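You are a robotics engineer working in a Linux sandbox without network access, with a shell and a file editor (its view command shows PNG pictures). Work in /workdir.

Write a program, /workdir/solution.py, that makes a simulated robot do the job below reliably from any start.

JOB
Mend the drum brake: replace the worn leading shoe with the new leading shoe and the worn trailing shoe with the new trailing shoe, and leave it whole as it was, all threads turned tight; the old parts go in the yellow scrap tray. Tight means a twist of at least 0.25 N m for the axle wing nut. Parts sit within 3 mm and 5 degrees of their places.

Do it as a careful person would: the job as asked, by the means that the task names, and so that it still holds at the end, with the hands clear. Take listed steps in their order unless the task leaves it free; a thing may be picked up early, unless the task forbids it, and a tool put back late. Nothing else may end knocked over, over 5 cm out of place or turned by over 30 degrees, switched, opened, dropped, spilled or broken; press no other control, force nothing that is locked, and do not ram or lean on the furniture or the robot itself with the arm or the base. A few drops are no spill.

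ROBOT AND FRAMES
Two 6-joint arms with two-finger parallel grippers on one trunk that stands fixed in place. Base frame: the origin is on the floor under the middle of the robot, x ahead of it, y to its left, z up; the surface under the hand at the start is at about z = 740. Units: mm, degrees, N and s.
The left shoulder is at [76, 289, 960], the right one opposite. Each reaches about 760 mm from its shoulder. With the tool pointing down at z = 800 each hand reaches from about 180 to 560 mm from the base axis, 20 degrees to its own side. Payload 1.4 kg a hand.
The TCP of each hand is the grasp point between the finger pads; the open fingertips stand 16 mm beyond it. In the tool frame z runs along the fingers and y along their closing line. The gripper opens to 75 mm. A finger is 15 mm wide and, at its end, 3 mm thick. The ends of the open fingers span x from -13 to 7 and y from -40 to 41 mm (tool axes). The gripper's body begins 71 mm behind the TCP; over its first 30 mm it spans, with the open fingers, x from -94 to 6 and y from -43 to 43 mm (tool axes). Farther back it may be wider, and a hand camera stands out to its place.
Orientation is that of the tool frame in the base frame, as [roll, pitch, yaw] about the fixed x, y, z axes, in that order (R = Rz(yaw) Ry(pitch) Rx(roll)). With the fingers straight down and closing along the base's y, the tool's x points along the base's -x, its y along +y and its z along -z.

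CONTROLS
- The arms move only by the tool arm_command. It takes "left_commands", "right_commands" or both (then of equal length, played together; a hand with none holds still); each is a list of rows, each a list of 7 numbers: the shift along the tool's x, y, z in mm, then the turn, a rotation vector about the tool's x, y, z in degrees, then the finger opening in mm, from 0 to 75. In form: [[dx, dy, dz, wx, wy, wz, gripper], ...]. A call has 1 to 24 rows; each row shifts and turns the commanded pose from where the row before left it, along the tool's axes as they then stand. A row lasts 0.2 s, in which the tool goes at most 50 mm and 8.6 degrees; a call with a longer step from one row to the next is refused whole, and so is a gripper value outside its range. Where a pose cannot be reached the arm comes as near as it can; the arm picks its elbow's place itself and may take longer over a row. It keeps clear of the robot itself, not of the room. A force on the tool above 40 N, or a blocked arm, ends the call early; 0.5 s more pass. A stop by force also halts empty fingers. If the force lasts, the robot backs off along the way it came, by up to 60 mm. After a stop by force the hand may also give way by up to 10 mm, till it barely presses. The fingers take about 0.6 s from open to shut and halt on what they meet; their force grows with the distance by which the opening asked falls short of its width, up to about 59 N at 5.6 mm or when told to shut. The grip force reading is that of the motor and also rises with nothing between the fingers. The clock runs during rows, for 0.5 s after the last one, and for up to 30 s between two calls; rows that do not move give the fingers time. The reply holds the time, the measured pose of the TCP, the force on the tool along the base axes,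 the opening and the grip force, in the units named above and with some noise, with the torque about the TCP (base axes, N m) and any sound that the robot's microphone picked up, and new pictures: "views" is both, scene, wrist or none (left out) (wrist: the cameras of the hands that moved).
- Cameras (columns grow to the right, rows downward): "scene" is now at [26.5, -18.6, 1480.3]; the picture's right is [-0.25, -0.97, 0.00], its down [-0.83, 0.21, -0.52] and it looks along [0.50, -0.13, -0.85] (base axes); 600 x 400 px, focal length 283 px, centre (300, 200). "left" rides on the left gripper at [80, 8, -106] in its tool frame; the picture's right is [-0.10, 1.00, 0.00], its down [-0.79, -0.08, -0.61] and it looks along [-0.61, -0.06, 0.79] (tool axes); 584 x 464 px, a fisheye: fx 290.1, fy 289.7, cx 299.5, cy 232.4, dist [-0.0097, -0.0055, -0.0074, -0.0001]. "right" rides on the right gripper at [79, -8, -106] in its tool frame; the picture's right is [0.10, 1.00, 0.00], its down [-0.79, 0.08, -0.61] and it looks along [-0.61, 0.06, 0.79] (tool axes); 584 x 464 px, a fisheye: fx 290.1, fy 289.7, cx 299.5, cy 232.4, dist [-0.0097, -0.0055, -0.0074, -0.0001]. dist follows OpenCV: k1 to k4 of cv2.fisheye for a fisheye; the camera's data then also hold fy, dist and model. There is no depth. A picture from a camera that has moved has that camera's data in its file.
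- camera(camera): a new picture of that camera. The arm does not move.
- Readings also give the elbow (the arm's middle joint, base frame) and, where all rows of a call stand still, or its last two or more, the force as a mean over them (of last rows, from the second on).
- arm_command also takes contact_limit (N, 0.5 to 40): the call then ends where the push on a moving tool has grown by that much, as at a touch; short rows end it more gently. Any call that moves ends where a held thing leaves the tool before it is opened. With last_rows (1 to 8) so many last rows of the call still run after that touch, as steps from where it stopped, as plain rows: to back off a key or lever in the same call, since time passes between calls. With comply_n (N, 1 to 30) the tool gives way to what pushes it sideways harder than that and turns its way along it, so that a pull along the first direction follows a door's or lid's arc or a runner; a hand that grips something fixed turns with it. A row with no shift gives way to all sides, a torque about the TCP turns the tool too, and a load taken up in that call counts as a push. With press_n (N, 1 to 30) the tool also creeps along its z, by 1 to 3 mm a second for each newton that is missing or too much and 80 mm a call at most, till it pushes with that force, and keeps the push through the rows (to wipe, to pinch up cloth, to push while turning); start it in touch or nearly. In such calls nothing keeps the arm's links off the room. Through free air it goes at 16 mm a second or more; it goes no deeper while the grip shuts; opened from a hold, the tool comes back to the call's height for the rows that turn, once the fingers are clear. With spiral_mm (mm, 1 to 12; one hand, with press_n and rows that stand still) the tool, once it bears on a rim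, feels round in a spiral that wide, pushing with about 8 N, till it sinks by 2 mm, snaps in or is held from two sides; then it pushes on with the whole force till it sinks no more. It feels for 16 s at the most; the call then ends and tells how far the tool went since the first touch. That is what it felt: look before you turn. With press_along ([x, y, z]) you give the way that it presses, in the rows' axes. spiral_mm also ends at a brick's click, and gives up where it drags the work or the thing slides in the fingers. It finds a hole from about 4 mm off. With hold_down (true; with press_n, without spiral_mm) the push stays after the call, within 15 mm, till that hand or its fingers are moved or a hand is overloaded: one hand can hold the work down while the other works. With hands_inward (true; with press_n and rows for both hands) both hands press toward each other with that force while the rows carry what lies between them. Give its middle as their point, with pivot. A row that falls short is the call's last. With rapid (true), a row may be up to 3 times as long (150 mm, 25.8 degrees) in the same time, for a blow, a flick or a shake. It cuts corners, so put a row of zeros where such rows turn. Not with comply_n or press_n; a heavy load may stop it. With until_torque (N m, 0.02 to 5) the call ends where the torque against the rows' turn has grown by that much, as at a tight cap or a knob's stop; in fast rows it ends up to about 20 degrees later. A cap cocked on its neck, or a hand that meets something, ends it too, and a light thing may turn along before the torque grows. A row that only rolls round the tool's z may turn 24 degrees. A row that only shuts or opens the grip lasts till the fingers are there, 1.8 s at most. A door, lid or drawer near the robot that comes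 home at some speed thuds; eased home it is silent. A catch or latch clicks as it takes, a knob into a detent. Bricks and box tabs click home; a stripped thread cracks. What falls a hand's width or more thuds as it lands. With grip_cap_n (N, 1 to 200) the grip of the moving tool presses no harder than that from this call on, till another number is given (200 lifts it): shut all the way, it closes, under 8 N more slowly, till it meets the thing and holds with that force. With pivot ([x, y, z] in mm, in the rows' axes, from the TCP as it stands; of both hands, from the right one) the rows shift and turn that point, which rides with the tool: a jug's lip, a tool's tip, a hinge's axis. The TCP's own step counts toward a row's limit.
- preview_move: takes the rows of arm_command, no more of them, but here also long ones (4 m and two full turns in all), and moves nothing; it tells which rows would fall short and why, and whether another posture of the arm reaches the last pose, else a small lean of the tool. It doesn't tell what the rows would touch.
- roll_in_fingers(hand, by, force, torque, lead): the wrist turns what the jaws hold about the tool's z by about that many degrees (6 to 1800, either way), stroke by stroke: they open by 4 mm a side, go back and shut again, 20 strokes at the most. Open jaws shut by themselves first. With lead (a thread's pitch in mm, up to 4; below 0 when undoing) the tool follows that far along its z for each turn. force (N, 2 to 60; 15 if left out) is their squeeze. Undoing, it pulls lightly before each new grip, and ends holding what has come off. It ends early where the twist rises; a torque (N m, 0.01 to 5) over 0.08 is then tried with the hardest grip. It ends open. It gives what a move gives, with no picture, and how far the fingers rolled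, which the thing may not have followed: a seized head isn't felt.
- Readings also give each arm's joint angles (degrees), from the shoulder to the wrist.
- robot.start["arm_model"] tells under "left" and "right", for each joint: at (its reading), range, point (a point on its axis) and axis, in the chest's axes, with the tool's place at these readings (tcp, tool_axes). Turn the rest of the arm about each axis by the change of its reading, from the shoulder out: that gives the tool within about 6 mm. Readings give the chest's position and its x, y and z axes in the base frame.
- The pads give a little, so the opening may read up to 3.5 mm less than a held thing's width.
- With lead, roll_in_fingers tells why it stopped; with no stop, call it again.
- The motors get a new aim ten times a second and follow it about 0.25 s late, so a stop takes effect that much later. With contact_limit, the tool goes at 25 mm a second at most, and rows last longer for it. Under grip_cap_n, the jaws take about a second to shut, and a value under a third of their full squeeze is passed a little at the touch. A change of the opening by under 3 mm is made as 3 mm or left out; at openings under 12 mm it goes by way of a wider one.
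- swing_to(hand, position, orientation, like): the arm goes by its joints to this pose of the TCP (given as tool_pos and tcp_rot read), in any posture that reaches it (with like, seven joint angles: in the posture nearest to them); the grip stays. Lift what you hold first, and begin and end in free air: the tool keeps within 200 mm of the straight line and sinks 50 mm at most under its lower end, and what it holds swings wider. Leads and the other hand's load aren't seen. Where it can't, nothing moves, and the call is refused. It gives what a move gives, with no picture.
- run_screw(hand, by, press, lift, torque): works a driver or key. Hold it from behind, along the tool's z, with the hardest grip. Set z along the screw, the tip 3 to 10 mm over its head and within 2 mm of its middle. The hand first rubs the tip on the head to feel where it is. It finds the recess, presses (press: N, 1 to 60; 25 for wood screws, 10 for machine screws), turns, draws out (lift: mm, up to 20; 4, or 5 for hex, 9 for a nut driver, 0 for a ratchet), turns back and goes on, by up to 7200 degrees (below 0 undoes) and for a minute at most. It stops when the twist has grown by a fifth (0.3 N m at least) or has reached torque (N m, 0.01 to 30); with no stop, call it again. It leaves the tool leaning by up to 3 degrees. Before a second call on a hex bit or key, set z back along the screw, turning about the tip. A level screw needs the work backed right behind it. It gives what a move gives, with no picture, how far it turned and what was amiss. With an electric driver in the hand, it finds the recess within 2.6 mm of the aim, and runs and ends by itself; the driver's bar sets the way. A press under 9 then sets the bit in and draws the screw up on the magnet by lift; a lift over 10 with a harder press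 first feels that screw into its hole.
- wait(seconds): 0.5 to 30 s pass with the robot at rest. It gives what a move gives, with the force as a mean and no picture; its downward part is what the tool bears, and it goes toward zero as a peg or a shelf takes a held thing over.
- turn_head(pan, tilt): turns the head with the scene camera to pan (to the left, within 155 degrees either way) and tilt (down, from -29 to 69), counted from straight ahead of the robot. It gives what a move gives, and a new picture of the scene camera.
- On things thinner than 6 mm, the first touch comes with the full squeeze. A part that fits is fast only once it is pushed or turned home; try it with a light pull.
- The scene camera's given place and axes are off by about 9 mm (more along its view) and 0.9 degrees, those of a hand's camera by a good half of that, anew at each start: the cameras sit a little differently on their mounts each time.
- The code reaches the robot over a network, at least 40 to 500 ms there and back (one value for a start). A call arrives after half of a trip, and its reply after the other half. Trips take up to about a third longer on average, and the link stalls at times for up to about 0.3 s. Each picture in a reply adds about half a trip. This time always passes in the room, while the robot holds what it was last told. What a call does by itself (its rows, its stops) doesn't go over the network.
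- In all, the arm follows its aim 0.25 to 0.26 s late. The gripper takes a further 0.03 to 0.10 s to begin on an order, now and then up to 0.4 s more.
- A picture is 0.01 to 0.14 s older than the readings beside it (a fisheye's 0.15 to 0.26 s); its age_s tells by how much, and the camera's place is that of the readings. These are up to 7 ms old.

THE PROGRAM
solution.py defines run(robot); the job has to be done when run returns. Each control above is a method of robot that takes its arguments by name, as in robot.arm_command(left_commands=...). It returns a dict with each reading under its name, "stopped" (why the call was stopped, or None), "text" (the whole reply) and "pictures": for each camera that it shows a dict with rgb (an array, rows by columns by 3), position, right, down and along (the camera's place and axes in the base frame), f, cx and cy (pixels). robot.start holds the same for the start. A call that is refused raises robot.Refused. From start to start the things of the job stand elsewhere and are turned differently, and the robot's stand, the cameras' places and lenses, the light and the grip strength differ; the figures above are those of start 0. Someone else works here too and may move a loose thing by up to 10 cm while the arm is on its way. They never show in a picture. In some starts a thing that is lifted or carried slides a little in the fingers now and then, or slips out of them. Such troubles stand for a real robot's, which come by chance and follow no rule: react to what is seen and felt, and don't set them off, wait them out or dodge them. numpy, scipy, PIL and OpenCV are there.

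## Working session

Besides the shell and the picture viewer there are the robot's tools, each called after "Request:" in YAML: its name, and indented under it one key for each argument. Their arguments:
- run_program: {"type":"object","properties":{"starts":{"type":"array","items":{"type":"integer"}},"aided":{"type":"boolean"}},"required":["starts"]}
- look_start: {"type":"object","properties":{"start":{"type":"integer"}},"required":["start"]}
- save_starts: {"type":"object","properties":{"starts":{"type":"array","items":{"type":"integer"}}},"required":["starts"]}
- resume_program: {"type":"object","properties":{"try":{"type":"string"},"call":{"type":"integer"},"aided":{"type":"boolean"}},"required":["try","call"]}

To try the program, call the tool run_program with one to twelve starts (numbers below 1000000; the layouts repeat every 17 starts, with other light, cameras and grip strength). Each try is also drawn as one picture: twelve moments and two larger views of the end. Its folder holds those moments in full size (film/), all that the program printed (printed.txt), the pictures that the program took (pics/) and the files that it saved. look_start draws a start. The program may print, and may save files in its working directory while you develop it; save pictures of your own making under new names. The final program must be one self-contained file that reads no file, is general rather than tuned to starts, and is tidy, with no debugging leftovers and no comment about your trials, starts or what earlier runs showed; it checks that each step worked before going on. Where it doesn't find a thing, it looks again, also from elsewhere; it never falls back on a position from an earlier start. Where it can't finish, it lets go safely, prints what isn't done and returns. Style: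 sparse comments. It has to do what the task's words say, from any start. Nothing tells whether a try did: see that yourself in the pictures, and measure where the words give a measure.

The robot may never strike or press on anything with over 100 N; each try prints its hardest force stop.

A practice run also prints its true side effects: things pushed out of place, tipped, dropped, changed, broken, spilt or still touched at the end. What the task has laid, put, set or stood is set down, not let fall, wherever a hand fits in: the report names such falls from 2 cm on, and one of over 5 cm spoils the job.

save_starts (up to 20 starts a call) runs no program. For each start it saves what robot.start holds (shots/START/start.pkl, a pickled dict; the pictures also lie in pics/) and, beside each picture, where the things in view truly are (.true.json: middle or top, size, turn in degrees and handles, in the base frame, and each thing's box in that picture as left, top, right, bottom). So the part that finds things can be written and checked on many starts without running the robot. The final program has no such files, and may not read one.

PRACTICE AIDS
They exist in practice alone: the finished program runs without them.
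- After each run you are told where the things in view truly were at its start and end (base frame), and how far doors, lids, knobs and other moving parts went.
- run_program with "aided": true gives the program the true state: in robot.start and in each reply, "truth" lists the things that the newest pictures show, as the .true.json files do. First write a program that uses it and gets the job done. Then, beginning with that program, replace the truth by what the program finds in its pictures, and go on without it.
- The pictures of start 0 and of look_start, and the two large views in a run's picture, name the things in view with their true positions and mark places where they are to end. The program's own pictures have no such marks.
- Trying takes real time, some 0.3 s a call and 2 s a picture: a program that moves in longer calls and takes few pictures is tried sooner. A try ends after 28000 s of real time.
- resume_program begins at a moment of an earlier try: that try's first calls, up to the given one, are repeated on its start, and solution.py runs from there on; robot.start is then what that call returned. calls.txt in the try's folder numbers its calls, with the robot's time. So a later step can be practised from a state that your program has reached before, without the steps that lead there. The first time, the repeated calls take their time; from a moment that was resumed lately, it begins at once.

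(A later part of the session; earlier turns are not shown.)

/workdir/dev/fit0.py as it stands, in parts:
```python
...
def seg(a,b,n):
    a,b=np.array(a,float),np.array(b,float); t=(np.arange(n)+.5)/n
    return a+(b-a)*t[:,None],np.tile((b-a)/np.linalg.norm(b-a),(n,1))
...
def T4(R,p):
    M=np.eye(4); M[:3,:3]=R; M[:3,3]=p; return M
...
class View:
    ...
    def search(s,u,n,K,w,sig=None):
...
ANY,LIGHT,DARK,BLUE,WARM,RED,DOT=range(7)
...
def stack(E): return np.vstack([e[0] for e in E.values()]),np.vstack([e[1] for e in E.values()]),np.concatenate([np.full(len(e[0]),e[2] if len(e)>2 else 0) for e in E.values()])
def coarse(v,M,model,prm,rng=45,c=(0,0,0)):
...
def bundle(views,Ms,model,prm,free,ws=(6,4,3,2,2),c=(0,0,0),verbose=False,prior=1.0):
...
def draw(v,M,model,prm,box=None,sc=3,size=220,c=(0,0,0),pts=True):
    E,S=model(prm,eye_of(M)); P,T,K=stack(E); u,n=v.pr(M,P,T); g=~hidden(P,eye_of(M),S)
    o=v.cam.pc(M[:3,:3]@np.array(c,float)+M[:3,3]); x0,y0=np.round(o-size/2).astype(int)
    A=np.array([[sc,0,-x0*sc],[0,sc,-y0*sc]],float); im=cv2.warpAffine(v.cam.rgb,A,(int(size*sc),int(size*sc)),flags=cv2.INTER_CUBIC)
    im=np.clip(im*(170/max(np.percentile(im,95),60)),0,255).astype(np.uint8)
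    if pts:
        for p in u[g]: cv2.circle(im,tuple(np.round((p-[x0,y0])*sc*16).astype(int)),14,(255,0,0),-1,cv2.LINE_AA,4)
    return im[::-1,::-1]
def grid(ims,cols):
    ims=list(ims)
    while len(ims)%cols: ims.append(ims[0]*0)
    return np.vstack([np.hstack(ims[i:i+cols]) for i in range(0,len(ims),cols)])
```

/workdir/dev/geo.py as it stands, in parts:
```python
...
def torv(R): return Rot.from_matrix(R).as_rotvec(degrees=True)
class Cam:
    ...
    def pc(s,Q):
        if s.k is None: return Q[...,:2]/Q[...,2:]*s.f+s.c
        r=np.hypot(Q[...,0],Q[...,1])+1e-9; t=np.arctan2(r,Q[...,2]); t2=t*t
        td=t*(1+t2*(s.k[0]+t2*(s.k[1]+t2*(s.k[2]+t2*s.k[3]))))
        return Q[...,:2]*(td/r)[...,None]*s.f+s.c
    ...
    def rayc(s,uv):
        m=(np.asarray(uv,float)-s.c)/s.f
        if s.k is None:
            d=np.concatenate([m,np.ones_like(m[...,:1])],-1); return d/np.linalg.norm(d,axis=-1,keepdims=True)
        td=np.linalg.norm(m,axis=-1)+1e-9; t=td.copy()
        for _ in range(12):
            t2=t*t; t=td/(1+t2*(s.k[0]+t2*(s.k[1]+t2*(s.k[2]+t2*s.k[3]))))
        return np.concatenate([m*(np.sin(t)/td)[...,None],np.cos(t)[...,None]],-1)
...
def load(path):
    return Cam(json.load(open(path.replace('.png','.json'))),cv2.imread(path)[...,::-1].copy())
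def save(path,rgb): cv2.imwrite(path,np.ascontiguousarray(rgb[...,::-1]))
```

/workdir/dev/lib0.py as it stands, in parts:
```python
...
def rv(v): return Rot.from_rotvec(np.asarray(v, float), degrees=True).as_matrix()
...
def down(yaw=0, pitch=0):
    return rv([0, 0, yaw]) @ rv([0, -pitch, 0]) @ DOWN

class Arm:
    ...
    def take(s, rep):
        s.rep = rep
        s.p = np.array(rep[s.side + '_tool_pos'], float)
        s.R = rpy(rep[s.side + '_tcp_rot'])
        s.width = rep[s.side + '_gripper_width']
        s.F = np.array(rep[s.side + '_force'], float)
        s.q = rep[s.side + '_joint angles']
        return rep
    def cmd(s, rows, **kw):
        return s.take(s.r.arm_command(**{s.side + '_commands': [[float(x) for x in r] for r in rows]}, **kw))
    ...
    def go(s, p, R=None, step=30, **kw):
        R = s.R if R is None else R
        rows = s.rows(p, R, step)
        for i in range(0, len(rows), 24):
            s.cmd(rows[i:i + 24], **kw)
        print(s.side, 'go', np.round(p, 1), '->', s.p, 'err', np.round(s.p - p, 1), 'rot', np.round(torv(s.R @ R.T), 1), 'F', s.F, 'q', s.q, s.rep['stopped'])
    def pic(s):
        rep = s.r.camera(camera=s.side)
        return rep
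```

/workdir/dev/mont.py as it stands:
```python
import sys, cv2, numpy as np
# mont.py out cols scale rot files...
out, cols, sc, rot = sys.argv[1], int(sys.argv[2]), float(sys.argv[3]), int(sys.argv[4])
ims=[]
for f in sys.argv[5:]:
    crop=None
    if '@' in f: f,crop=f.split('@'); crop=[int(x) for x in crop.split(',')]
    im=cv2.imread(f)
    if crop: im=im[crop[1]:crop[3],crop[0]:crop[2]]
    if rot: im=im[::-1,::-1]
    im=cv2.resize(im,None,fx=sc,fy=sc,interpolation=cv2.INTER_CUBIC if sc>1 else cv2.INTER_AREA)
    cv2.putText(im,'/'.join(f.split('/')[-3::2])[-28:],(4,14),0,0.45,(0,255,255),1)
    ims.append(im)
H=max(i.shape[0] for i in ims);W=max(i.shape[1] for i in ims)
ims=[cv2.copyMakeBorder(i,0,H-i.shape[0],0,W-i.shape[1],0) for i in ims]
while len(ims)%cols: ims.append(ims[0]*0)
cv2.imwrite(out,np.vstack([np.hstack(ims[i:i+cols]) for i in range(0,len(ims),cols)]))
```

View /tmp/m.png

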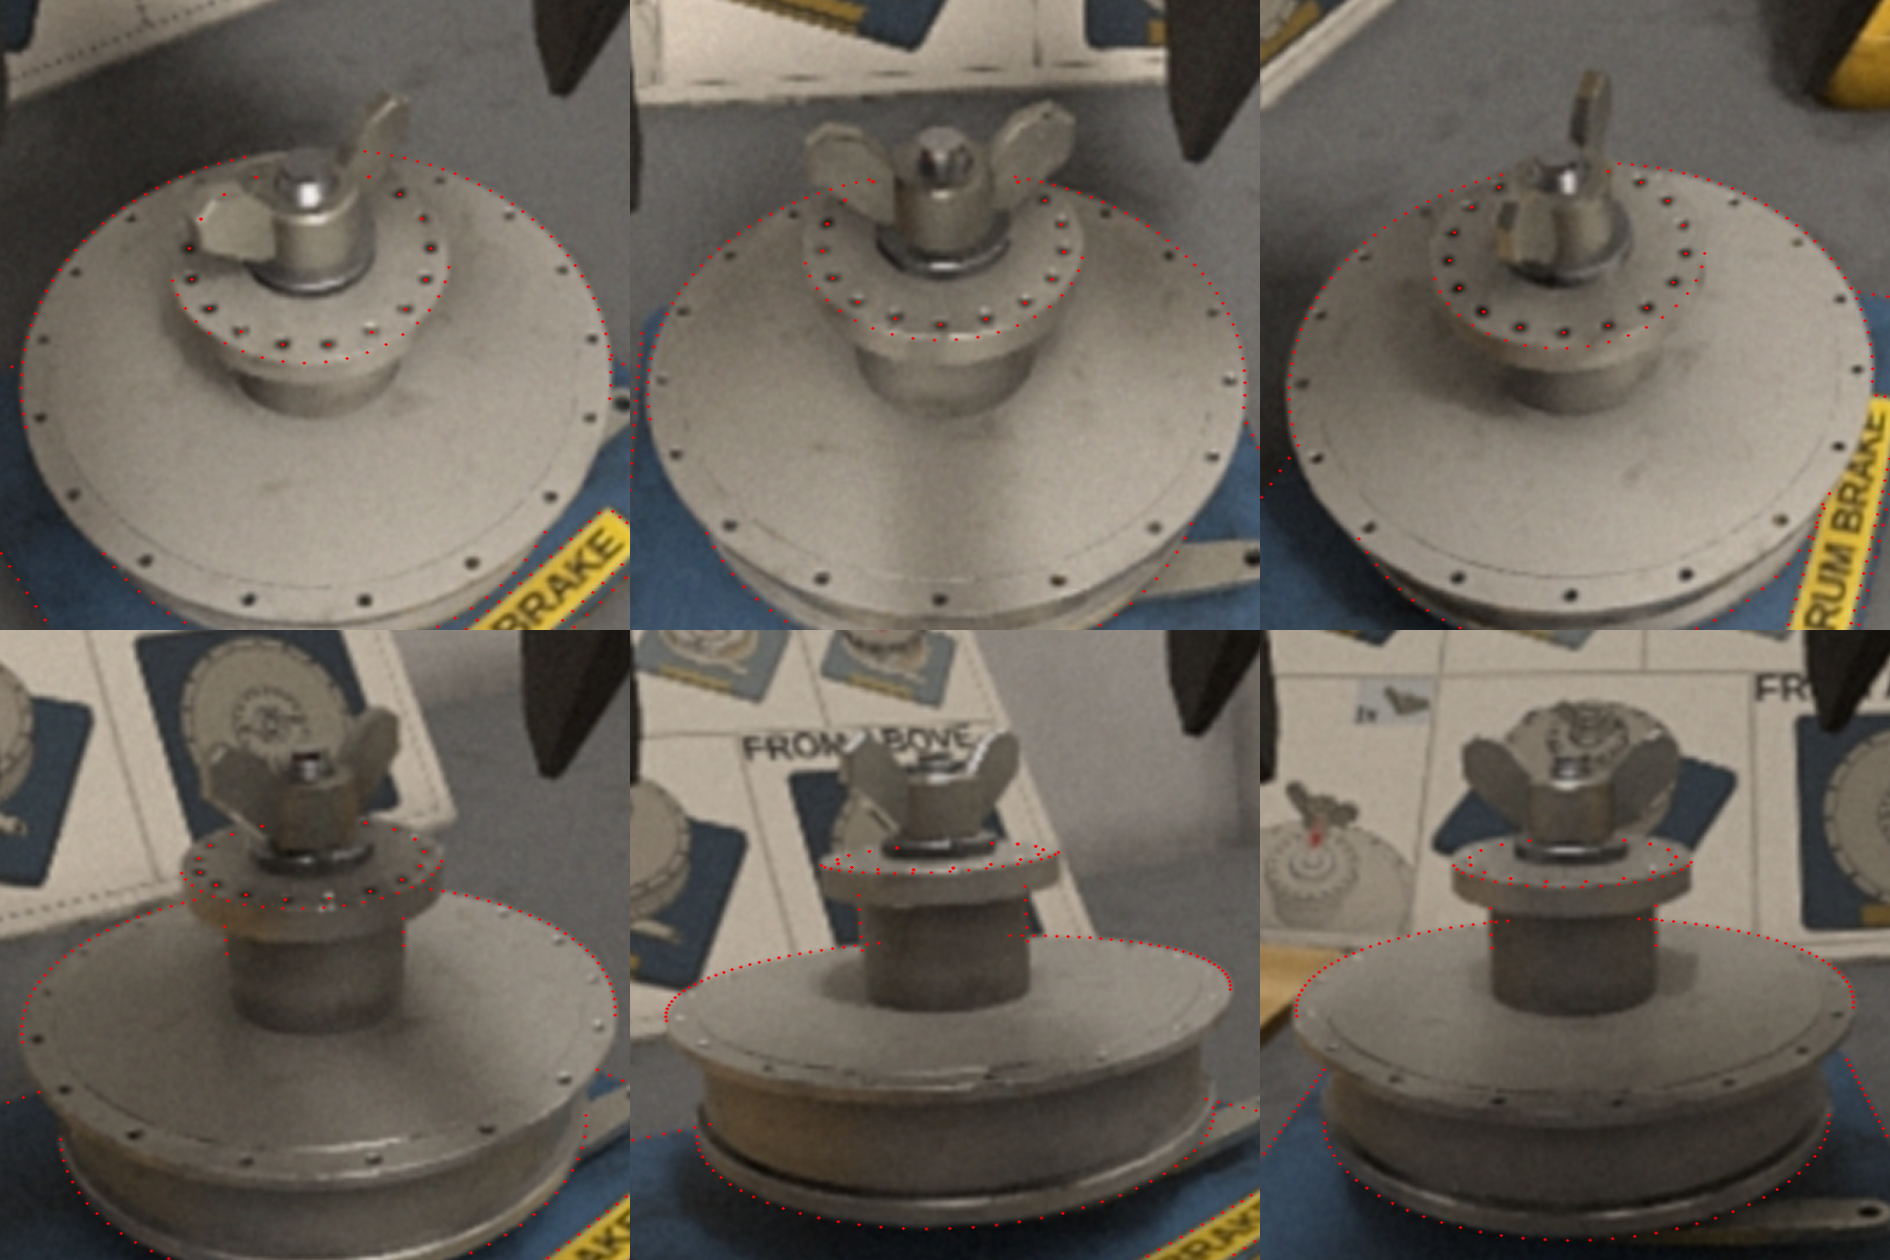

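```bash
cd /workdir; cat dev/lib0.py > solution.py; cat >> solution.py <<'EOF'

def run(robot):
    L, R = Arm(robot, 'left'), Arm(robot, 'right')
    R.go([330, -330, 1000], down(0))
    L.go([450, 130, 1080], down(0, 80)); 
    for g in (75, 60, 45, 30, 15):
        L.cmd([[0,0,0,0,0,0,g]]*4); print(g, L.width); L.pic()
    L.grip = 40
    L.go([400, 20, 980], down(-90, 60))
    R.go([330, -230, 1000], down(70, 40)); 
    R.go([380, -130, 980], down(90, 70)); R.take(robot.wait(seconds=0.6)); R.pic()
    R.go([300, -130, 980], down(90, 70)); 
    R.go([300, -50, 980], down(45, 70)); R.take(robot.wait(seconds=0.6)); R.pic()
    L.go([400, 20, 980], down(-90, 60) @ rv([0,0,90]));  R.take(robot.wait(seconds=0.6)); R.pic()
    L.go([400, 20, 980], down(-90, 60) @ rv([0,0,45]));  R.take(robot.wait(seconds=0.6)); R.pic()
    L.go([400, 20, 980], down(-90, 60) @ rv([0,0,-45]));  R.take(robot.wait(seconds=0.6)); R.pic()
    L.go([400, 20, 980], down(-90, 60) @ rv([0,0,-90]));  R.take(robot.wait(seconds=0.6)); R.pic()
EOF
```

```text
(no output)
```

Request:
run_program:
  starts: [1]

```text
start 1: the program ran to its end; ended at 42 s after 33 calls; force stops 0; side effects: none; picture: runs/006_start1/film.png
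truly, at the start (base frame, mm): brake back plate middle [521.0, 19.0, 798.0], turned -84.0 degrees; new leading shoe middle [475.0, 196.0, 758.0], turned -90.0 degrees; new trailing shoe middle [475.0, 278.0, 758.0], turned 90.0 degrees; brake drum middle [521.0, 19.0, 807.0], turned -84.0 degrees; axle wing nut middle [521.0, 19.0, 849.0], turned -84.0 degrees; tray top [480.0, -281.0, 744.0], turned -68.0 degrees; yellow scrap tray middle [480.0, -281.0, 757.0], turned -68.0 degrees; brake parts board middle [545.0, 292.0, 749.0], turned -90.0 degrees
truly, at the end (base frame, mm): brake back plate middle [521.0, 19.0, 798.0], turned -84.0 degrees; new leading shoe middle [475.0, 196.0, 758.0], turned -90.0 degrees; new trailing shoe middle [475.0, 278.0, 758.0], turned 90.0 degrees; brake drum middle [521.0, 19.0, 807.0], turned -84.0 degrees; axle wing nut middle [521.0, 19.0, 849.0], turned -84.0 degrees; yellow scrap tray middle [480.0, -281.0, 757.0], turned -68.0 degrees; brake parts board middle [545.0, 292.0, 749.0], turned -90.0 degrees; drum brake leaflet middle [810.0, 23.0, 873.0], turned -89.0 degrees
right go [ 330 -330 1000] -> [ 329.3 -329.9 1002.7] err [-0.7  0.1  2.7] rot [-0.3 -0.1 -0.2] F [-3.  -0.1 -2.5] q [-5.3, 9.3, 0.0, 89.2, 81.3, 90.2, -5.1] None
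left go [ 450  130 1080] -> [ 451.   130.5 1081.4] err [1.  0.5 1.4] rot [-0.2 -0.   0.1] F [ 1.1 -1.   0.9] q [35.8, -10.9, 0.0, 126.0, -12.8, 125.2, 7.3] None
75 75.1
60 59.8
45 44.9
30 29.9
15 15.0
left go [400  20 980] -> [398.8  20.8 978.7] err [-1.2  0.8 -1.3] rot [ 0.2 -0.3  0.7] F [1.3 0.  0.9] q [25.1, 13.5, 0.0, 103.4, 26.2, 39.0, -46.3] None
right go [ 330 -230 1000] -> [ 330.  -230.4  997. ] err [ 0.  -0.4 -3. ] rot [ 0.2  0.4 -0. ] F [ 0.3 -0.9  1.2] q [0.1, -10.0, 0.0, 112.8, 61.5, 52.7, -64.4] None
right go [ 380 -130  980] -> [ 381.5 -128.6  979.5] err [ 1.5  1.4 -0.5] rot [ 0.  -0.2  0.1] F [ 3.1 -1.9  0.7] q [5.3, 9.2, 0.0, 110.9, 45.5, 20.7, -74.9] None
right go [ 300 -130  980] -> [ 300.8 -131.1  981.5] err [ 0.8 -1.1  1.5] rot [ 0.2 -0.3  0.2] F [ 3.6 -2.6  0.9] q [6.5, -9.2, 0.0, 129.3, 42.6, 20.7, -71.9] None
right go [300 -50 980] -> [297.  -50.9 978. ] err [-3.  -0.9 -2. ] rot [-0.6  0.4  0.3] F [1.9 1.2 0.2] q [47.3, -27.2, 0.0, 152.0, -14.1, 91.9, 0.6] None
left go [400  20 980] -> [398.6  18.5 976. ] err [-1.4 -1.5 -4. ] rot [-0.2 15.6  8.9] F [-2.2 -0.3 -1.8] q [25.9, 6.7, 0.0, 118.7, 17.3, 38.6, -117.6] None
left go [400  20 980] -> [399.9  19.6 984.4] err [-0.1 -0.4  4.4] rot [-0.4 -0.8 -0.2] F [-2.5  0.8 -0.1] q [26.2, 7.6, 0.0, 112.3, 22.0, 38.9, -90.7] None
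left go [400  20 980] -> [399.1  18.8 979.5] err [-0.9 -1.2 -0.5] rot [ 0.3 -0.1 -0.1] F [-1.8  0.  -1.2] q [22.5, 20.8, 0.0, 95.4, 30.6, 37.1, -5.8] None
left go [400  20 980] -> [399.9  19.8 982.3] err [-0.1 -0.2  2.3] rot [ 0.1 -0.1  0. ] F [1.4 0.1 0.8] q [19.5, 24.2, 0.0, 95.9, 29.9, 35.4, 35.2] None
```

```bash
cd /workdir; F=(runs/006_start1/pics/*_left.png); G=(runs/006_start1/pics/*_right.png); python3 dev/mont.py /tmp/m.png 3 1.1 1 ${G[@]:1:6}; python3 dev/mont.py /tmp/m2.png 2 2.6 0 ${F[1]}@130,170,500,400 ${F[3]}@130,170,500,400 ${F[5]}@130,170,500,400 shots/1/pics/000_right.png@100,170,470,400
```

```text
(no output)
```

View /tmp/m.png

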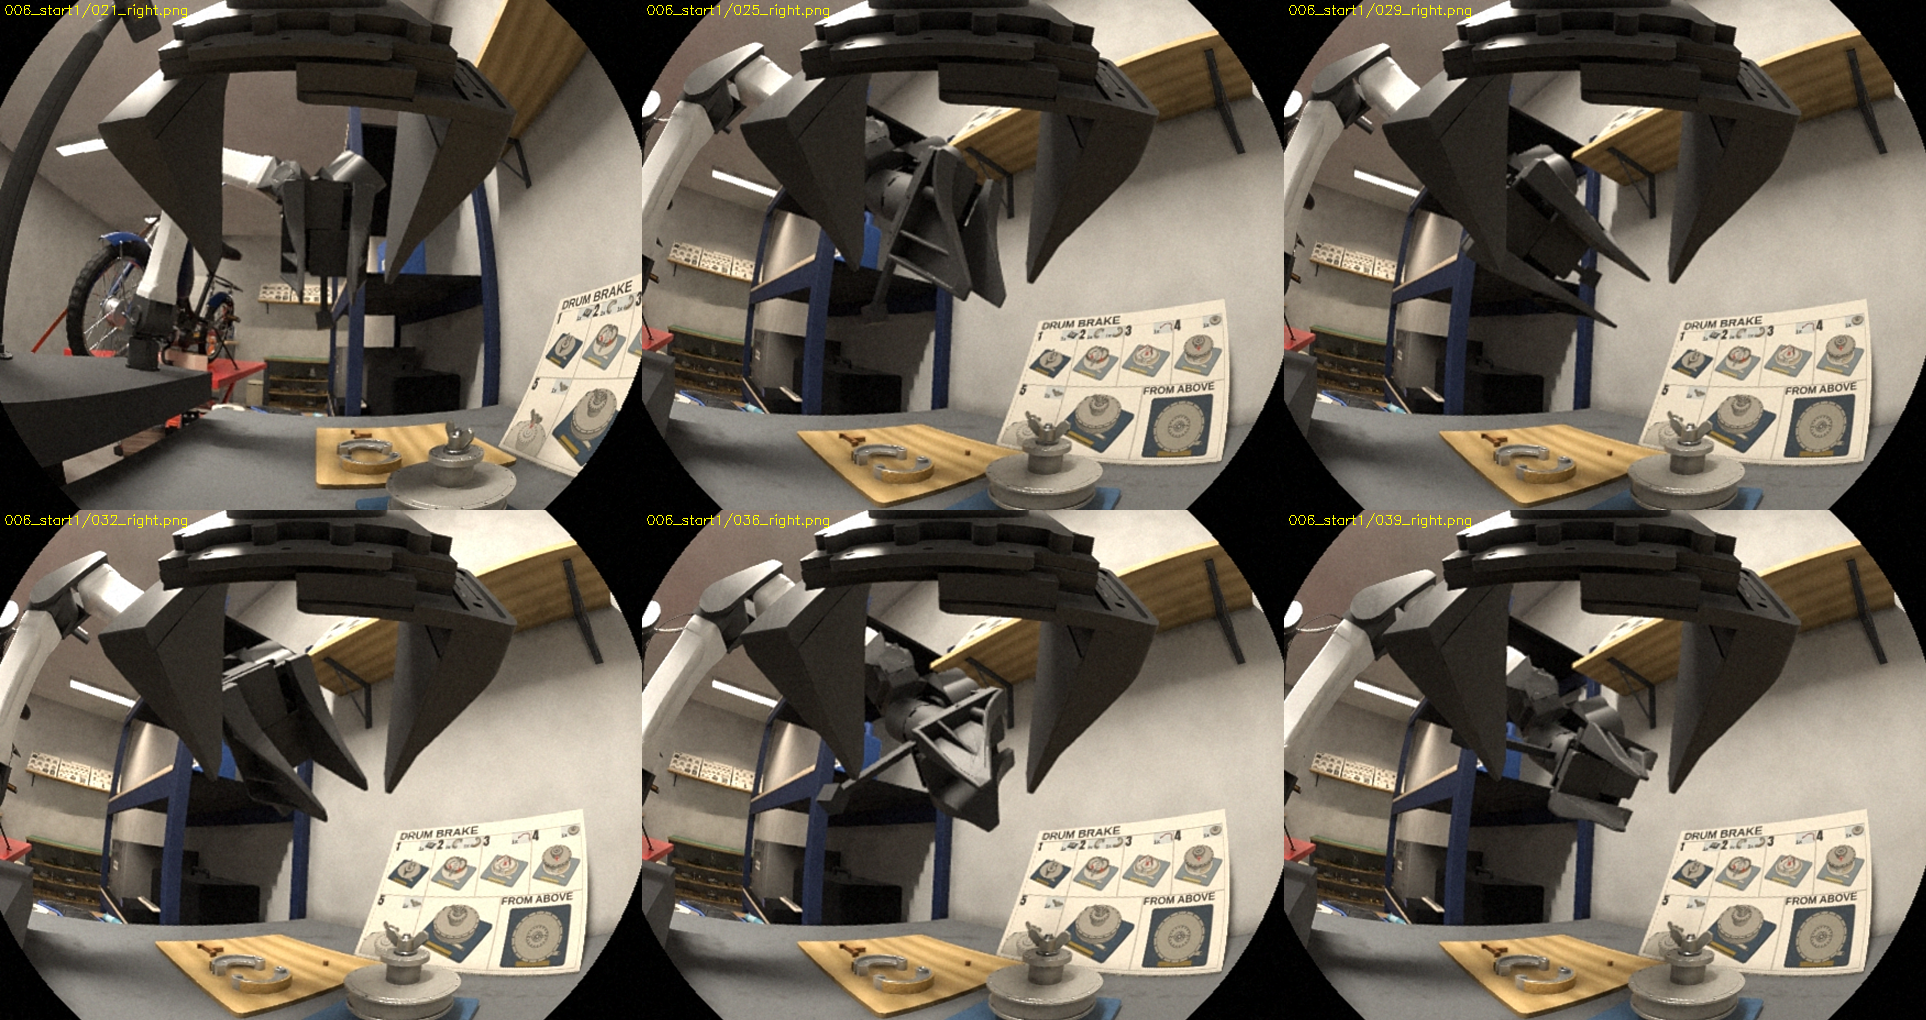

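View /tmp/m2.png

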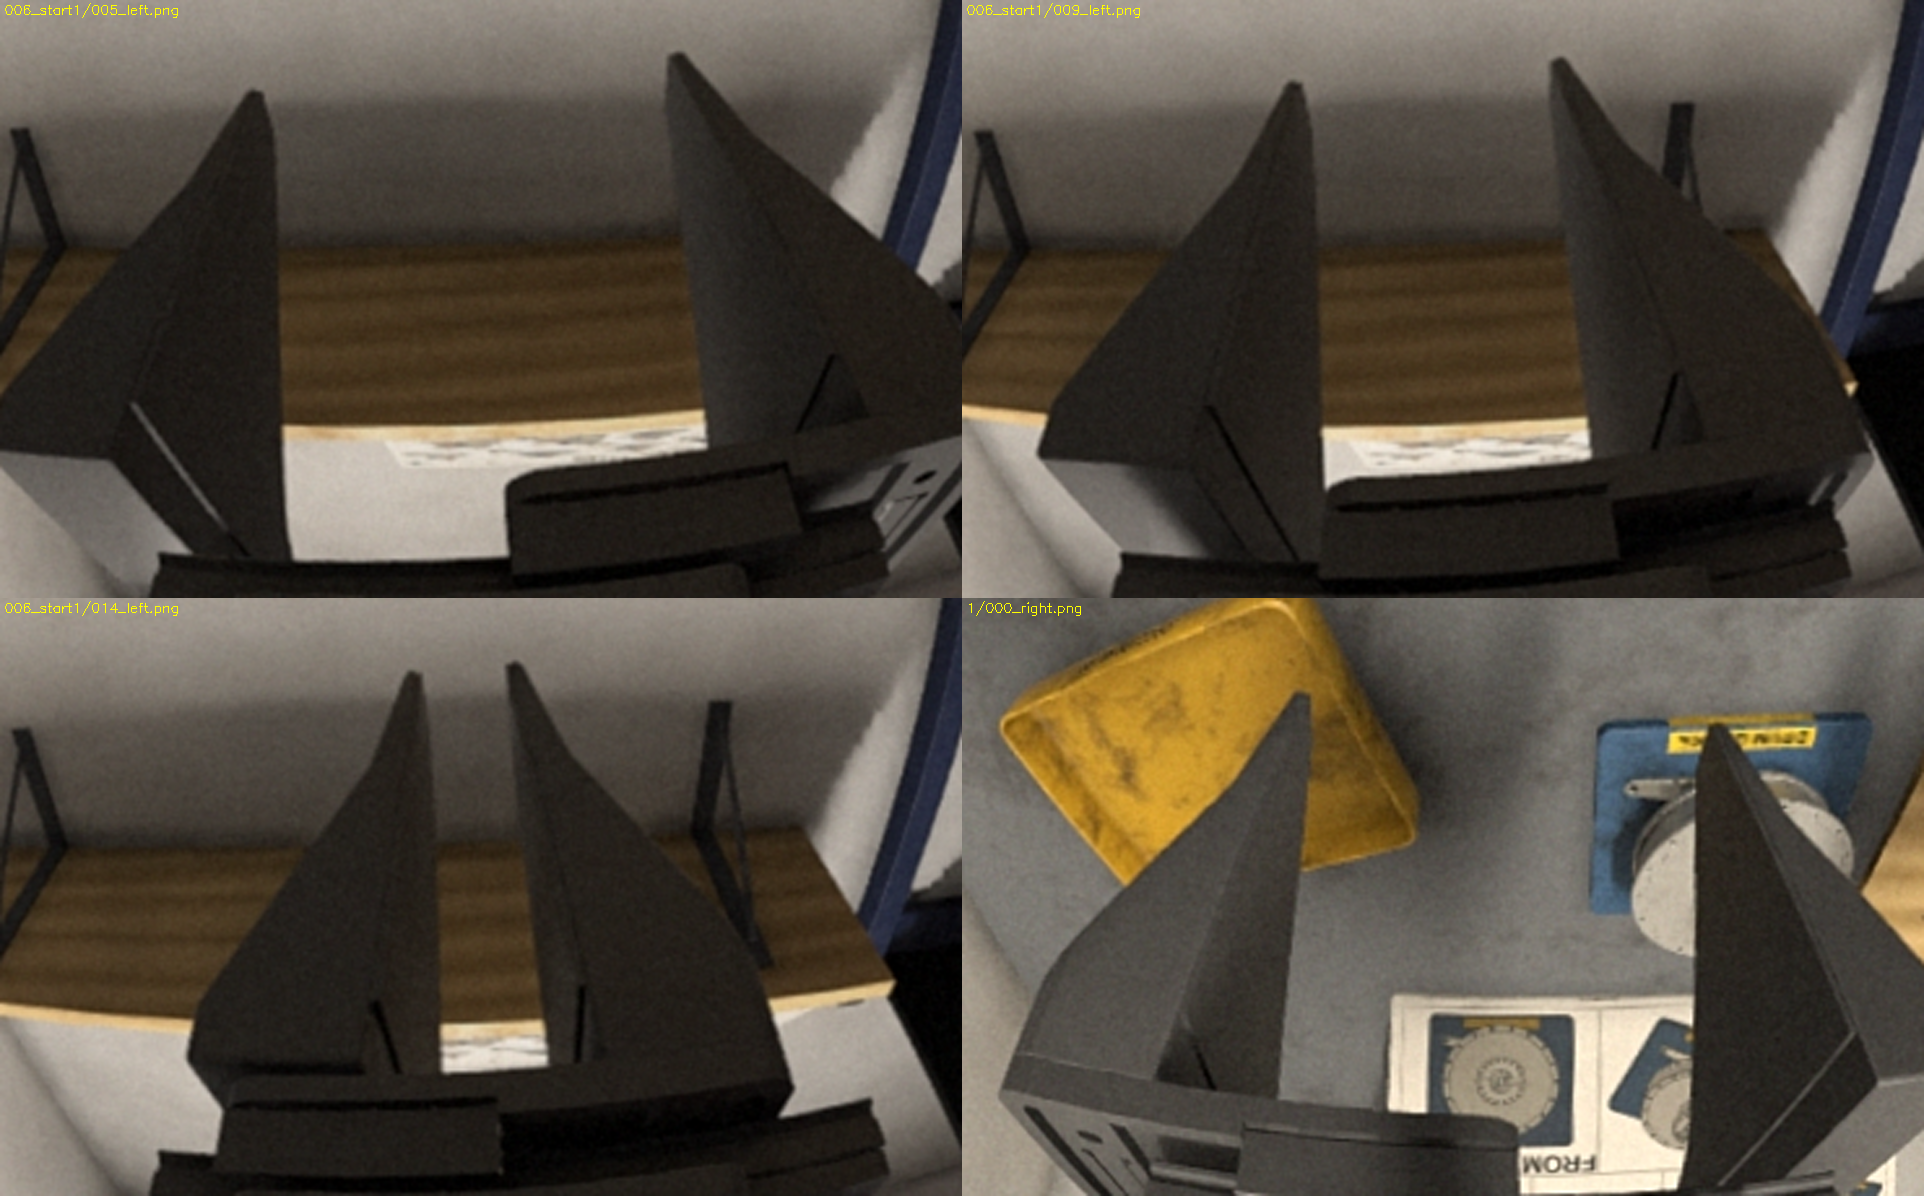

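```bash
cd /workdir/dev; cat > m_fing.py <<'EOF'
from fit0 import *
import glob
np.set_printoptions(precision=2,suppress=True)
MOUNT={'left':T4(rv([-28.43,-31.40,91.77]),[79.5,7.8,-107.0]),'right':T4(rv([-30.54,-27.74,81.10]),[79.5,-7.8,-107.0])}
def fmodel(p,eye,w):
    E={}
    for s in(1,-1):
        h=w/2; y=lambda t:s*(h+t)
        A=[p['ax'],y(0),p['az']]; B=[p['bx'],y(0),p['bz']]; C=[p['cx'],y(0),-45]; A2=[p['ax'],y(p['t']),p['az']]
        K=[p['kx'],y(p['kt']),p['kz']]; D=[p['dx'],y(p['dt']),-45]
        for nm,a,b,n in(('cb',C,B,30),('ba',B,A,5),('aa',A,A2,3),('ak',A2,K,12),('kd',K,D,20)):
            a,b=np.array(a),np.array(b); d=b-a; cut=.3 if nm=='aa' else .12; a,b=a+d*cut,b-d*cut
            E[nm+str(s)]=(*(seg(b,a,n) if s>0 else seg(a,b,n)),DARK)
    return E,[]
if __name__=='__main__':
    c=load('/workdir/runs/006_start1/pics/005_left.png'); M=MOUNT['left']
    def at(uv,y):
        d=M[:3,:3]@c.rayc(np.array(uv)); return M[:3,3]+d*(y-M[1,3])/d[1]
    def tri(u1,u2,sep):
        d1,d2=[M[:3,:3]@c.rayc(np.array(u)) for u in(u1,u2)]
        t=np.linalg.lstsq(np.c_[-d1,d2],[0,sep,0],rcond=None)[0]; return M[:3,3]+t[0]*d1,M[:3,3]+t[1]*d2
    print(tri((230.5,205),(387.5,190.6),75.1),tri((235.4,220.8),(385.8,205.4),75.1))
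    print(at((240.4,377.7),-37.5),at((402.3,341),37.5))
    for s in(85,88,92): print(tri((201.2,241.9),(421.2,221.9),s))
    f=lambda x,y,ox,oy:(130+(x-ox)/2.6,170+(y-oy)/2.6)
    print(tri((201.2,241.9),f(368,775,0,598),30),tri(f(572,757,0,598),(421.2,221.9),30))
    print(tri(f(0,402,0,0),f(200,1005,0,598),30))
EOF
python3 m_fing.py
```

```text
(array([ 10.14, -32.36,   8.71]), array([10.83, 42.73,  9.12])) (array([  0.29, -32.26,   9.32]), array([ 1.73, 42.8 , 10.29]))
[-61.76 -37.5  -45.41] [-17.78  37.5  -53.26]
(array([ 14.25, -37.11, -23.55]), array([ 15.17,  47.87, -22.84]))
(array([ 11.95, -38.7 , -20.6 ]), array([ 12.9 ,  49.28, -19.87]))
(array([  8.88, -40.81, -16.68]), array([  9.87,  51.17, -15.91]))
(array([  9.75, -40.21, -17.79]), array([  9.29, -10.22, -18.16])) (array([  9.52,  20.74, -17.9 ]), array([ 10.68,  50.67, -16.97]))
(array([  9.52, -57.32, -60.43]), array([  9.88, -27.33, -59.9 ]))
```

```bash
cd /workdir/dev; cat > m_fing2.py <<'EOF'
from m_fing import *
prm=dict(ax=7.,az=12.,bx=-3.,bz=13.,cx=-50.,t=2.5,kx=6.5,kt=8.,kz=-14.5,dx=6.5,dt=19.)
groups=[]
def V(path,w,side): 
    v=View(path,False); v.w=w; v.side=side; return v
g=[V(f,w,'left') for f,w in zip(sorted(glob.glob('/workdir/runs/006_start1/pics/*_left.png'))[1:6],(75.1,59.8,44.9,29.9,15.0))]
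g+=[V(f,75.1,'left') for f in sorted(glob.glob('/workdir/runs/005_start1/pics/*_left.png'))[::4]]
groups.append(g)
groups.append([V(f'/workdir/runs/004_start5/pics/{n}_left.png',w,'left') for n,w in(('000',75),('007',75),('243',50),('245',25),('248',10))])
for s in range(17):
    for side in('left','right'):
        if side=='left' and s in(1,5): continue
        groups.append([V(f'/workdir/shots/{s}/pics/000_{side}.png',75,side)])
X=[]
for g in groups:
    v=g[0]; M0=np.linalg.inv(MOUNT[v.side]); best=(-1,)
    P,T,K=stack(fmodel(prm,None,v.w)[0]); gx,gy=[cv2.GaussianBlur(cv2.Sobel(v.im[...,0],cv2.CV_32F,*o)/8,(0,0),1.2) for o in((1,0),(0,1))]
    u,n=v.pr(M0,P,T); r=np.arange(-10,10.1,1); D=np.stack(np.meshgrid(r,r,r),-1).reshape(-1,3)
    U=v.cam.pc((P[None]+D[:,None])@M0[:3,:3].T+M0[:3,3]).astype(np.float32)
    f=lambda m:cv2.remap(m,U[...,0],U[...,1],cv2.INTER_LINEAR)
    sc=np.clip(-(f(gx)*n[:,0]+f(gy)*n[:,1]),-1,4).sum(1); X.append(np.r_[D[sc.argmax()],0,0,0])
X=np.array(X)
def MM(x,side): return np.linalg.inv(MOUNT[side])@T4(rv(x[3:]),x[:3])
free=list(prm)
for w in(4,3,3,2,2,2):
    obs=[]
    for gi,g in enumerate(groups):
        for v in g:
            P,T,K=stack(fmodel(prm,None,v.w)[0]); u,n=v.pr(MM(X[gi],v.side),P,T); d,m=v.search(u,n,K,w); ok=m>3
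            obs.append((gi,v,ok,(u+n*d[:,None])[ok],n[ok]))
    for it in range(3):
        N=len(free)+6*len(groups); H=np.zeros((N,N)); b=np.zeros(N); rs=[]
        for gi,v,ok,ut,n in obs:
            def res(p,x):
                P=stack(fmodel(p,None,v.w)[0])[0][ok]; M=MM(x,v.side); return ((v.cam.pc(P@M[:3,:3].T+M[:3,3])-ut)*n).sum(1)
            r=res(prm,X[gi]); J=[(res({**prm,k:prm[k]+.01},X[gi])-r)/.01 for k in free]+[(res(prm,X[gi]+.01*e)-r)/.01 for e in np.eye(6)]
            J=np.array(J).T; W=1/(1+(r/(w*.25))**2)**2/.25; ix=np.r_[np.arange(len(free)),len(free)+6*gi+np.arange(6)]
            H[np.ix_(ix,ix)]+=J.T@(J*W[:,None]); b[ix]+=J.T@(W*r); rs.append(np.median(abs(r)))
        pr=np.r_[[0]*len(free),np.tile([1/9.]*3+[4]*3,len(groups))]; H+=np.diag(pr+1e-2); b+=pr*np.r_[[0]*len(free),X.ravel()]
        x=-np.linalg.solve(H,b)
        for j,k in enumerate(free): prm[k]+=x[j]
        X+=x[len(free):].reshape(-1,6)
print({k:round(float(v),2) for k,v in prm.items()}); print(X[:12]); print(X.mean(0),X.std(0)); print(np.round(rs,2))
for sd in('left','right'): print(sd,X[[g[0].side==sd for g in groups]].mean(0))
ims=[]
for gi in(0,1,2,3,6,9):
    v=groups[gi][0]; ims.append(draw(v,MM(X[gi],v.side),lambda p,e:fmodel(p,e,v.w),prm,sc=2.2,size=290,c=(0,0,-20)))
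save('/tmp/m.png',grid(ims,3))
EOF
time python3 m_fing2.py
```

```text
{'ax': 5.48, 'az': 15.43, 'bx': -8.11, 'bz': 14.84, 'cx': -48.04, 't': 2.65, 'kx': 5.41, 'kt': 7.49, 'kz': -11.39, 'dx': 5.87, 'dt': 21.07}
[[ 5.08  4.91 -6.22  0.06 -0.01 -0.56]
 [-4.86  0.5  -2.51 -0.12  0.01  0.42]
 [-0.26  0.43  1.56 -0.63 -0.23 -0.54]
 [ 0.71  3.41  0.48  0.67  0.04  0.51]
 [-0.48  5.89 -8.21  0.59 -0.12  0.16]
 [ 0.28 -3.7   2.27 -0.07 -0.02 -0.44]
 [ 2.7  -4.98  5.41 -0.03 -0.15  0.27]
 [ 4.44 -2.05 -1.71  0.02  0.22 -0.63]
 [ 0.58  0.73  5.95  0.63 -0.12  0.38]
 [-8.05 -4.06  5.41 -0.26  0.28 -0.24]
 [-3.95 -3.83  4.52  1.01 -0.6   0.07]
 [-0.13 -2.01  7.56  0.27  0.17  0.18]]
[-0.   -0.43 -0.    0.01  0.    0.  ] [4.06 3.2  4.22 0.42 0.23 0.4 ]
[0.2  0.3  0.24 0.21 0.22 0.18 0.27 0.15 0.16 0.24 0.25 0.25 0.24 0.19
 0.3  0.36 0.14 0.23 0.17 0.12 0.09 0.14 0.14 0.13 0.12 0.17 0.12 0.14
 0.11 0.13 0.09 0.15 0.16 0.11 0.14 0.14 0.17 0.18 0.14 0.13 0.22 0.18
 0.12 0.17 0.13 0.13 0.23 0.1 ]
left [-0.88 -0.18 -0.86 -0.23  0.03 -0.33]
right [ 0.88 -0.68  0.86  0.25 -0.03  0.33]
real	0m9.332s
user	0m8.908s
sys	0m0.785s
```

View /tmp/m.png

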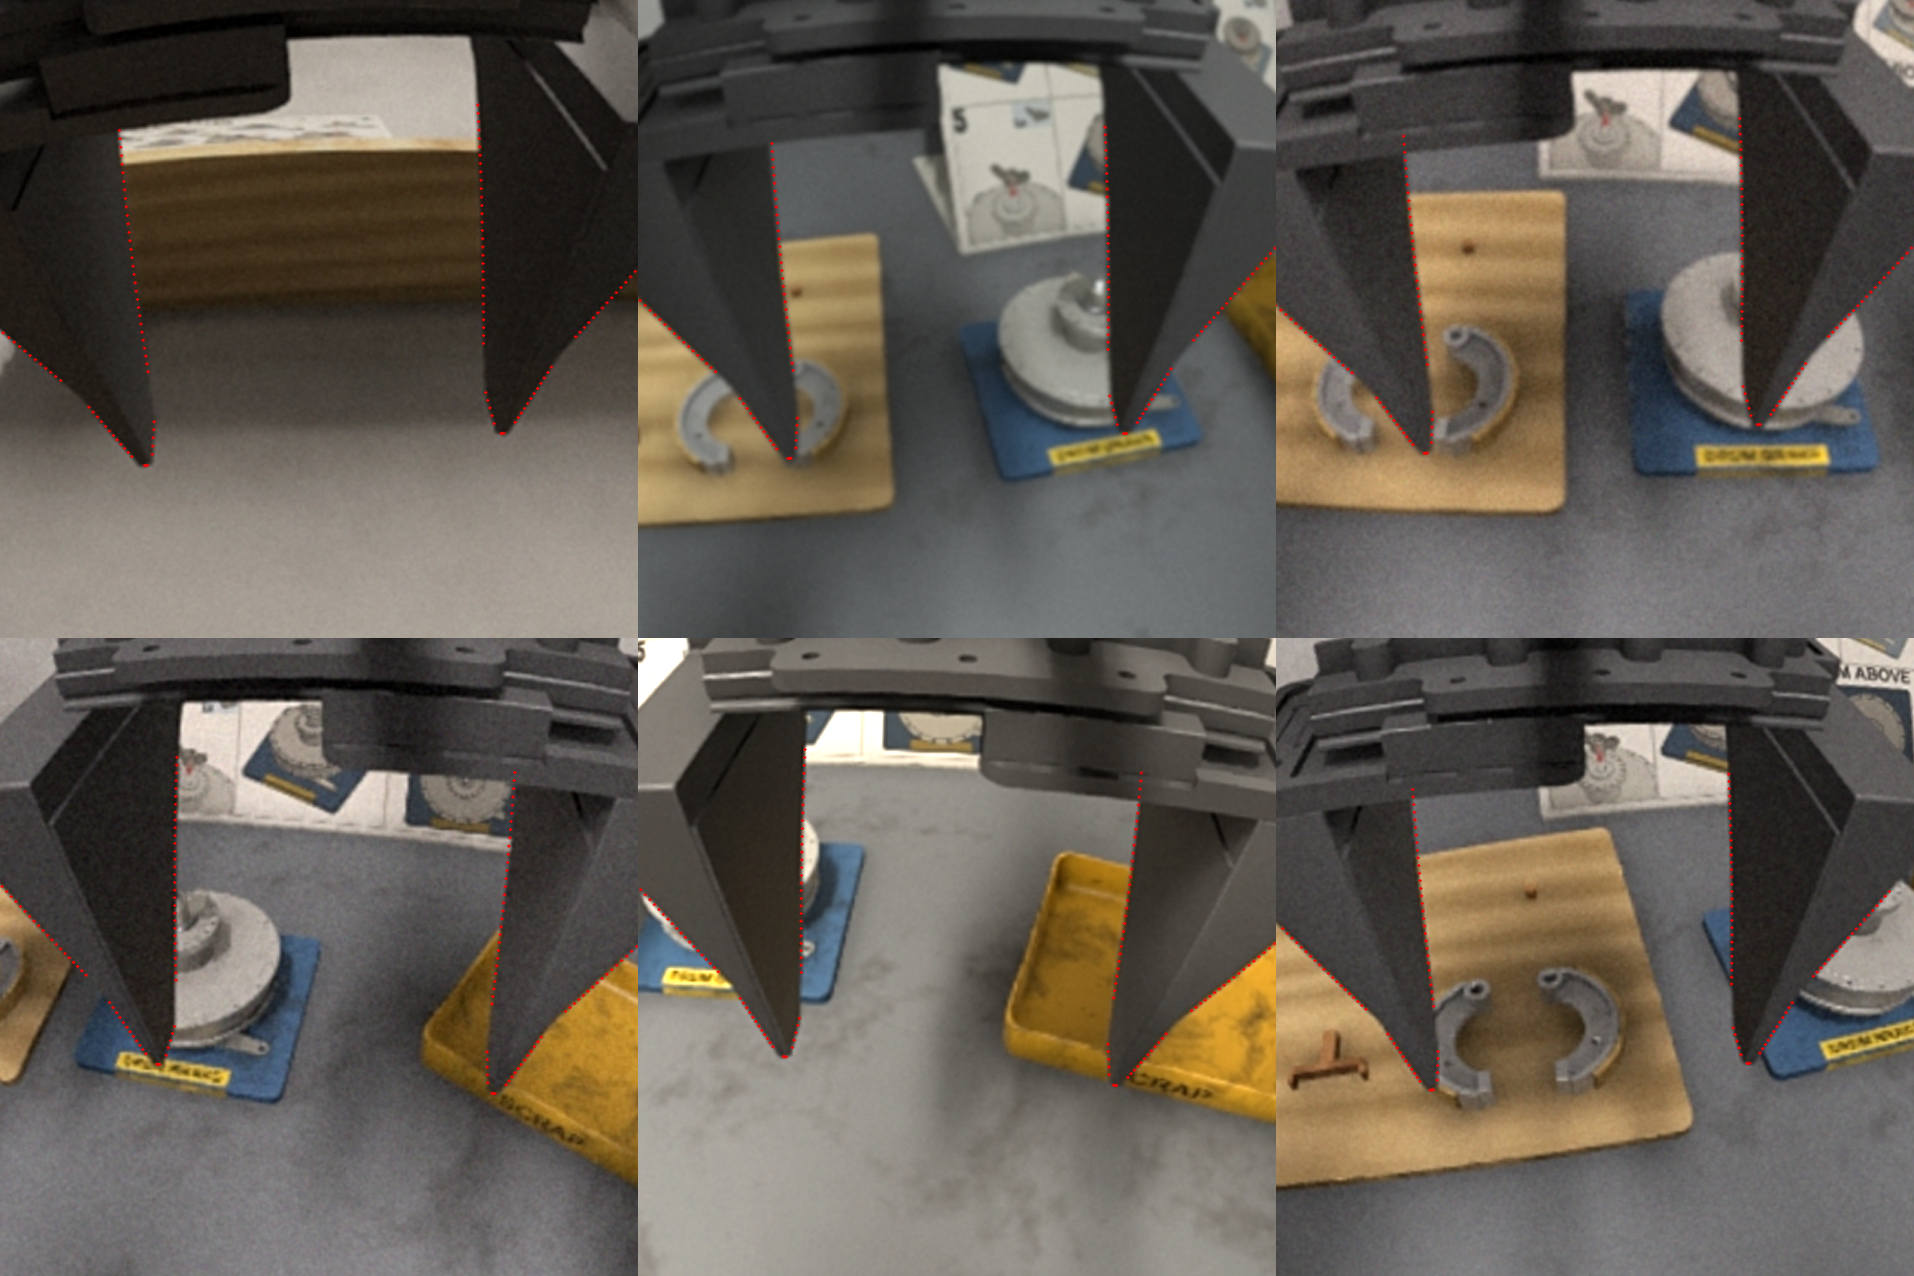

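```bash
cd /workdir/dev; cat > /tmp/a.py <<'EOF'
import sys; sys.path.insert(0,'/workdir/dev')
from m_drum import *
from m_fing import MOUNT
_,_,prm=pickle.load(open('/tmp/drum2.pkl','rb')); prm['dots']=1; prm['zr']=57.9
F=sorted(glob.glob('/workdir/runs/004_start5/pics/*_left.png'))[1:-4]
O=T4(rv([0,0,5]),[492,64,743.5]); X=T4(rv([-0.12,0.01,0.42]),[-4.86,0.5,-2.51]); mt=np.linalg.inv(X)@MOUNT['left']
M=None
for f in F:
    v=View(f)
    if M is None: M=coarse(v,v.W@O,drum_model,prm,c=(0,0,50)); ws=(6,4,3,2,2)
    else: M=v.W@np.linalg.inv(Wp)@M; ws=(4,3,2,2)
    M=bundle([v],[M],drum_model,prm,[],ws=ws,c=(0,0,50))[0][0]; Wp=v.W
    Tt=O@np.linalg.inv(M)@np.linalg.inv(mt); Tr=np.linalg.inv(v.W)@np.linalg.inv(MOUNT['left'])
    print(f[-12:-9],Tr[:3,3],'dp',Tt[:3,3]-Tr[:3,3],'dR',torv(Tt[:3,:3]@Tr[:3,:3].T),'yaw',torv(Tr[:3,:3]@np.diag([-1,1,-1]))[2].round(1))
EOF
python3 /tmp/a.py
```

```text
007 [466.09  77.51 880.64] dp [-0.44  2.63  1.06] dR [ 0.26 -0.04 -1.75] yaw -28.1
069 [467.46  77.76 875.68] dp [-1.32  1.19  1.05] dR [ 0.16 -0.02 -1.99] yaw -28.2
074 [468.25  79.48 875.66] dp [-1.2   0.89  1.06] dR [ 0.34 -0.03 -2.05] yaw -28.3
080 [470.13  82.61 875.96] dp [-1.35  1.16  0.74] dR [ 0.33 -0.09 -1.97] yaw -28.2
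086 [471.37  85.35 875.96] dp [-1.35  0.88  0.78] dR [ 0.38 -0.12 -1.95] yaw -28.3
091 [470.75  84.17 875.92] dp [-0.78  2.16  0.98] dR [ 0.38 -0.13 -1.79] yaw -28.4
097 [469.96  82.59 876.18] dp [-0.43  2.59  0.86] dR [ 0.35 -0.07 -1.8 ] yaw -28.5
103 [468.64  79.72 876.25] dp [-0.44  2.83  0.91] dR [ 0.37 -0.12 -1.75] yaw -28.5
108 [466.86  76.56 876.26] dp [-0.09  3.2   0.88] dR [ 0.25 -0.08 -1.81] yaw -28.5
114 [465.47  73.17 876.42] dp [-0.36  2.92  0.79] dR [ 0.31 -0.02 -1.76] yaw -28.5
120 [463.92  70.98 876.63] dp [-0.21  2.94  0.82] dR [ 0.27 -0.07 -1.71] yaw -28.5
125 [464.8   72.6  876.57] dp [-1.05  1.39  1.01] dR [ 0.26 -0.07 -1.93] yaw -28.3
131 [465.68  73.87 876.8 ] dp [-1.39  0.94  0.83] dR [ 0.29 -0.09 -2.02] yaw -28.3
191 [466.7   75.24 876.59] dp [-0.61  2.3   0.97] dR [ 0.2  -0.03 -1.75] yaw -29.9
197 [466.84  75.54 876.71] dp [-0.21  2.62  0.96] dR [ 0.29 -0.06 -1.76] yaw -32.1
202 [467.16  75.9  877.  ] dp [-0.25  2.62  0.81] dR [ 0.36 -0.12 -1.74] yaw -33.9
208 [467.36  75.89 878.  ] dp [-0.83  1.95  1.11] dR [ 0.39 -0.16 -1.86] yaw -32.7
213 [466.9   75.21 877.07] dp [-0.85  1.61  0.86] dR [ 0.3  -0.06 -1.97] yaw -30.8
218 [466.08  74.98 876.59] dp [-1.    1.22  1.02] dR [ 0.3  -0.01 -2.05] yaw -28.7
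224 [466.95  74.46 879.37] dp [-1.34  1.02  0.96] dR [ 0.18 -0.02 -1.95] yaw -26.7
229 [465.76  74.05 878.43] dp [-1.38  0.67  1.  ] dR [ 0.23 -0.02 -2.06] yaw -24.9
235 [466.89  74.29 878.7 ] dp [-1.26  0.98  0.93] dR [ 0.34 -0.03 -2.02] yaw -26.3
240 [466.9  74.9 878.5] dp [-0.65  1.68  1.13] dR [ 0.29 -0.08 -1.9 ] yaw -28.1
```

```bash
cd /workdir/dev; cat >> fit0.py <<'EOF'
def plane(v,M,o,a,b,ra,rb,res=0.1,tick=5):
    A,B=np.meshgrid(np.arange(ra[0],ra[1],res),np.arange(rb[1],rb[0],-res))
    P=np.array(o,float)+A[...,None]*np.array(a,float)+B[...,None]*np.array(b,float)
    u=v.cam.pc(P@M[:3,:3].T+M[:3,3]).astype(np.float32); im=cv2.remap(v.cam.rgb,u[...,0],u[...,1],cv2.INTER_CUBIC)
    im=np.clip(im*(200/max(np.percentile(im,97),50)),0,255).astype(np.uint8)
    for x in range(int(np.ceil(ra[0]/tick))*tick,int(ra[1])+1,tick):
        for y in range(int(np.ceil(rb[0]/tick))*tick,int(rb[1])+1,tick):
            cv2.circle(im,(int((x-ra[0])/res),int((rb[1]-y)/res)),1,(255,0,0) if x%10==0 and y%10==0 else (0,255,0),-1)
            if y==int(np.ceil(rb[0]/tick))*tick+tick and x%10==0: cv2.putText(im,str(x),(int((x-ra[0])/res)-8,im.shape[0]-4),0,.4,(0,255,255),1)
            if x==int(np.ceil(ra[0]/tick))*tick and y%10==0: cv2.putText(im,str(y),(2,int((rb[1]-y)/res)+4),0,.4,(0,255,255),1)
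    return im
EOF
cat > /tmp/a.py <<'EOF'
import sys; sys.path.insert(0,'/workdir/dev')
from m_drum import *
F,Ms,prm=pickle.load(open('/tmp/drum2.pkl','rb')); V=[View(f) for f in F]
save('/tmp/m.png',grid([plane(V[i],Ms[i],(0,0,0),(0,-1,0),(0,0,1),(-30,30),(75,125)) for i in(0,1,3,4,5)]+[plane(V[6],Ms[6],(0,0,0),(1,0,0),(0,0,1),(-30,30),(75,125))],3))
EOF
python3 /tmp/a.py
```

```text
(no output)
```

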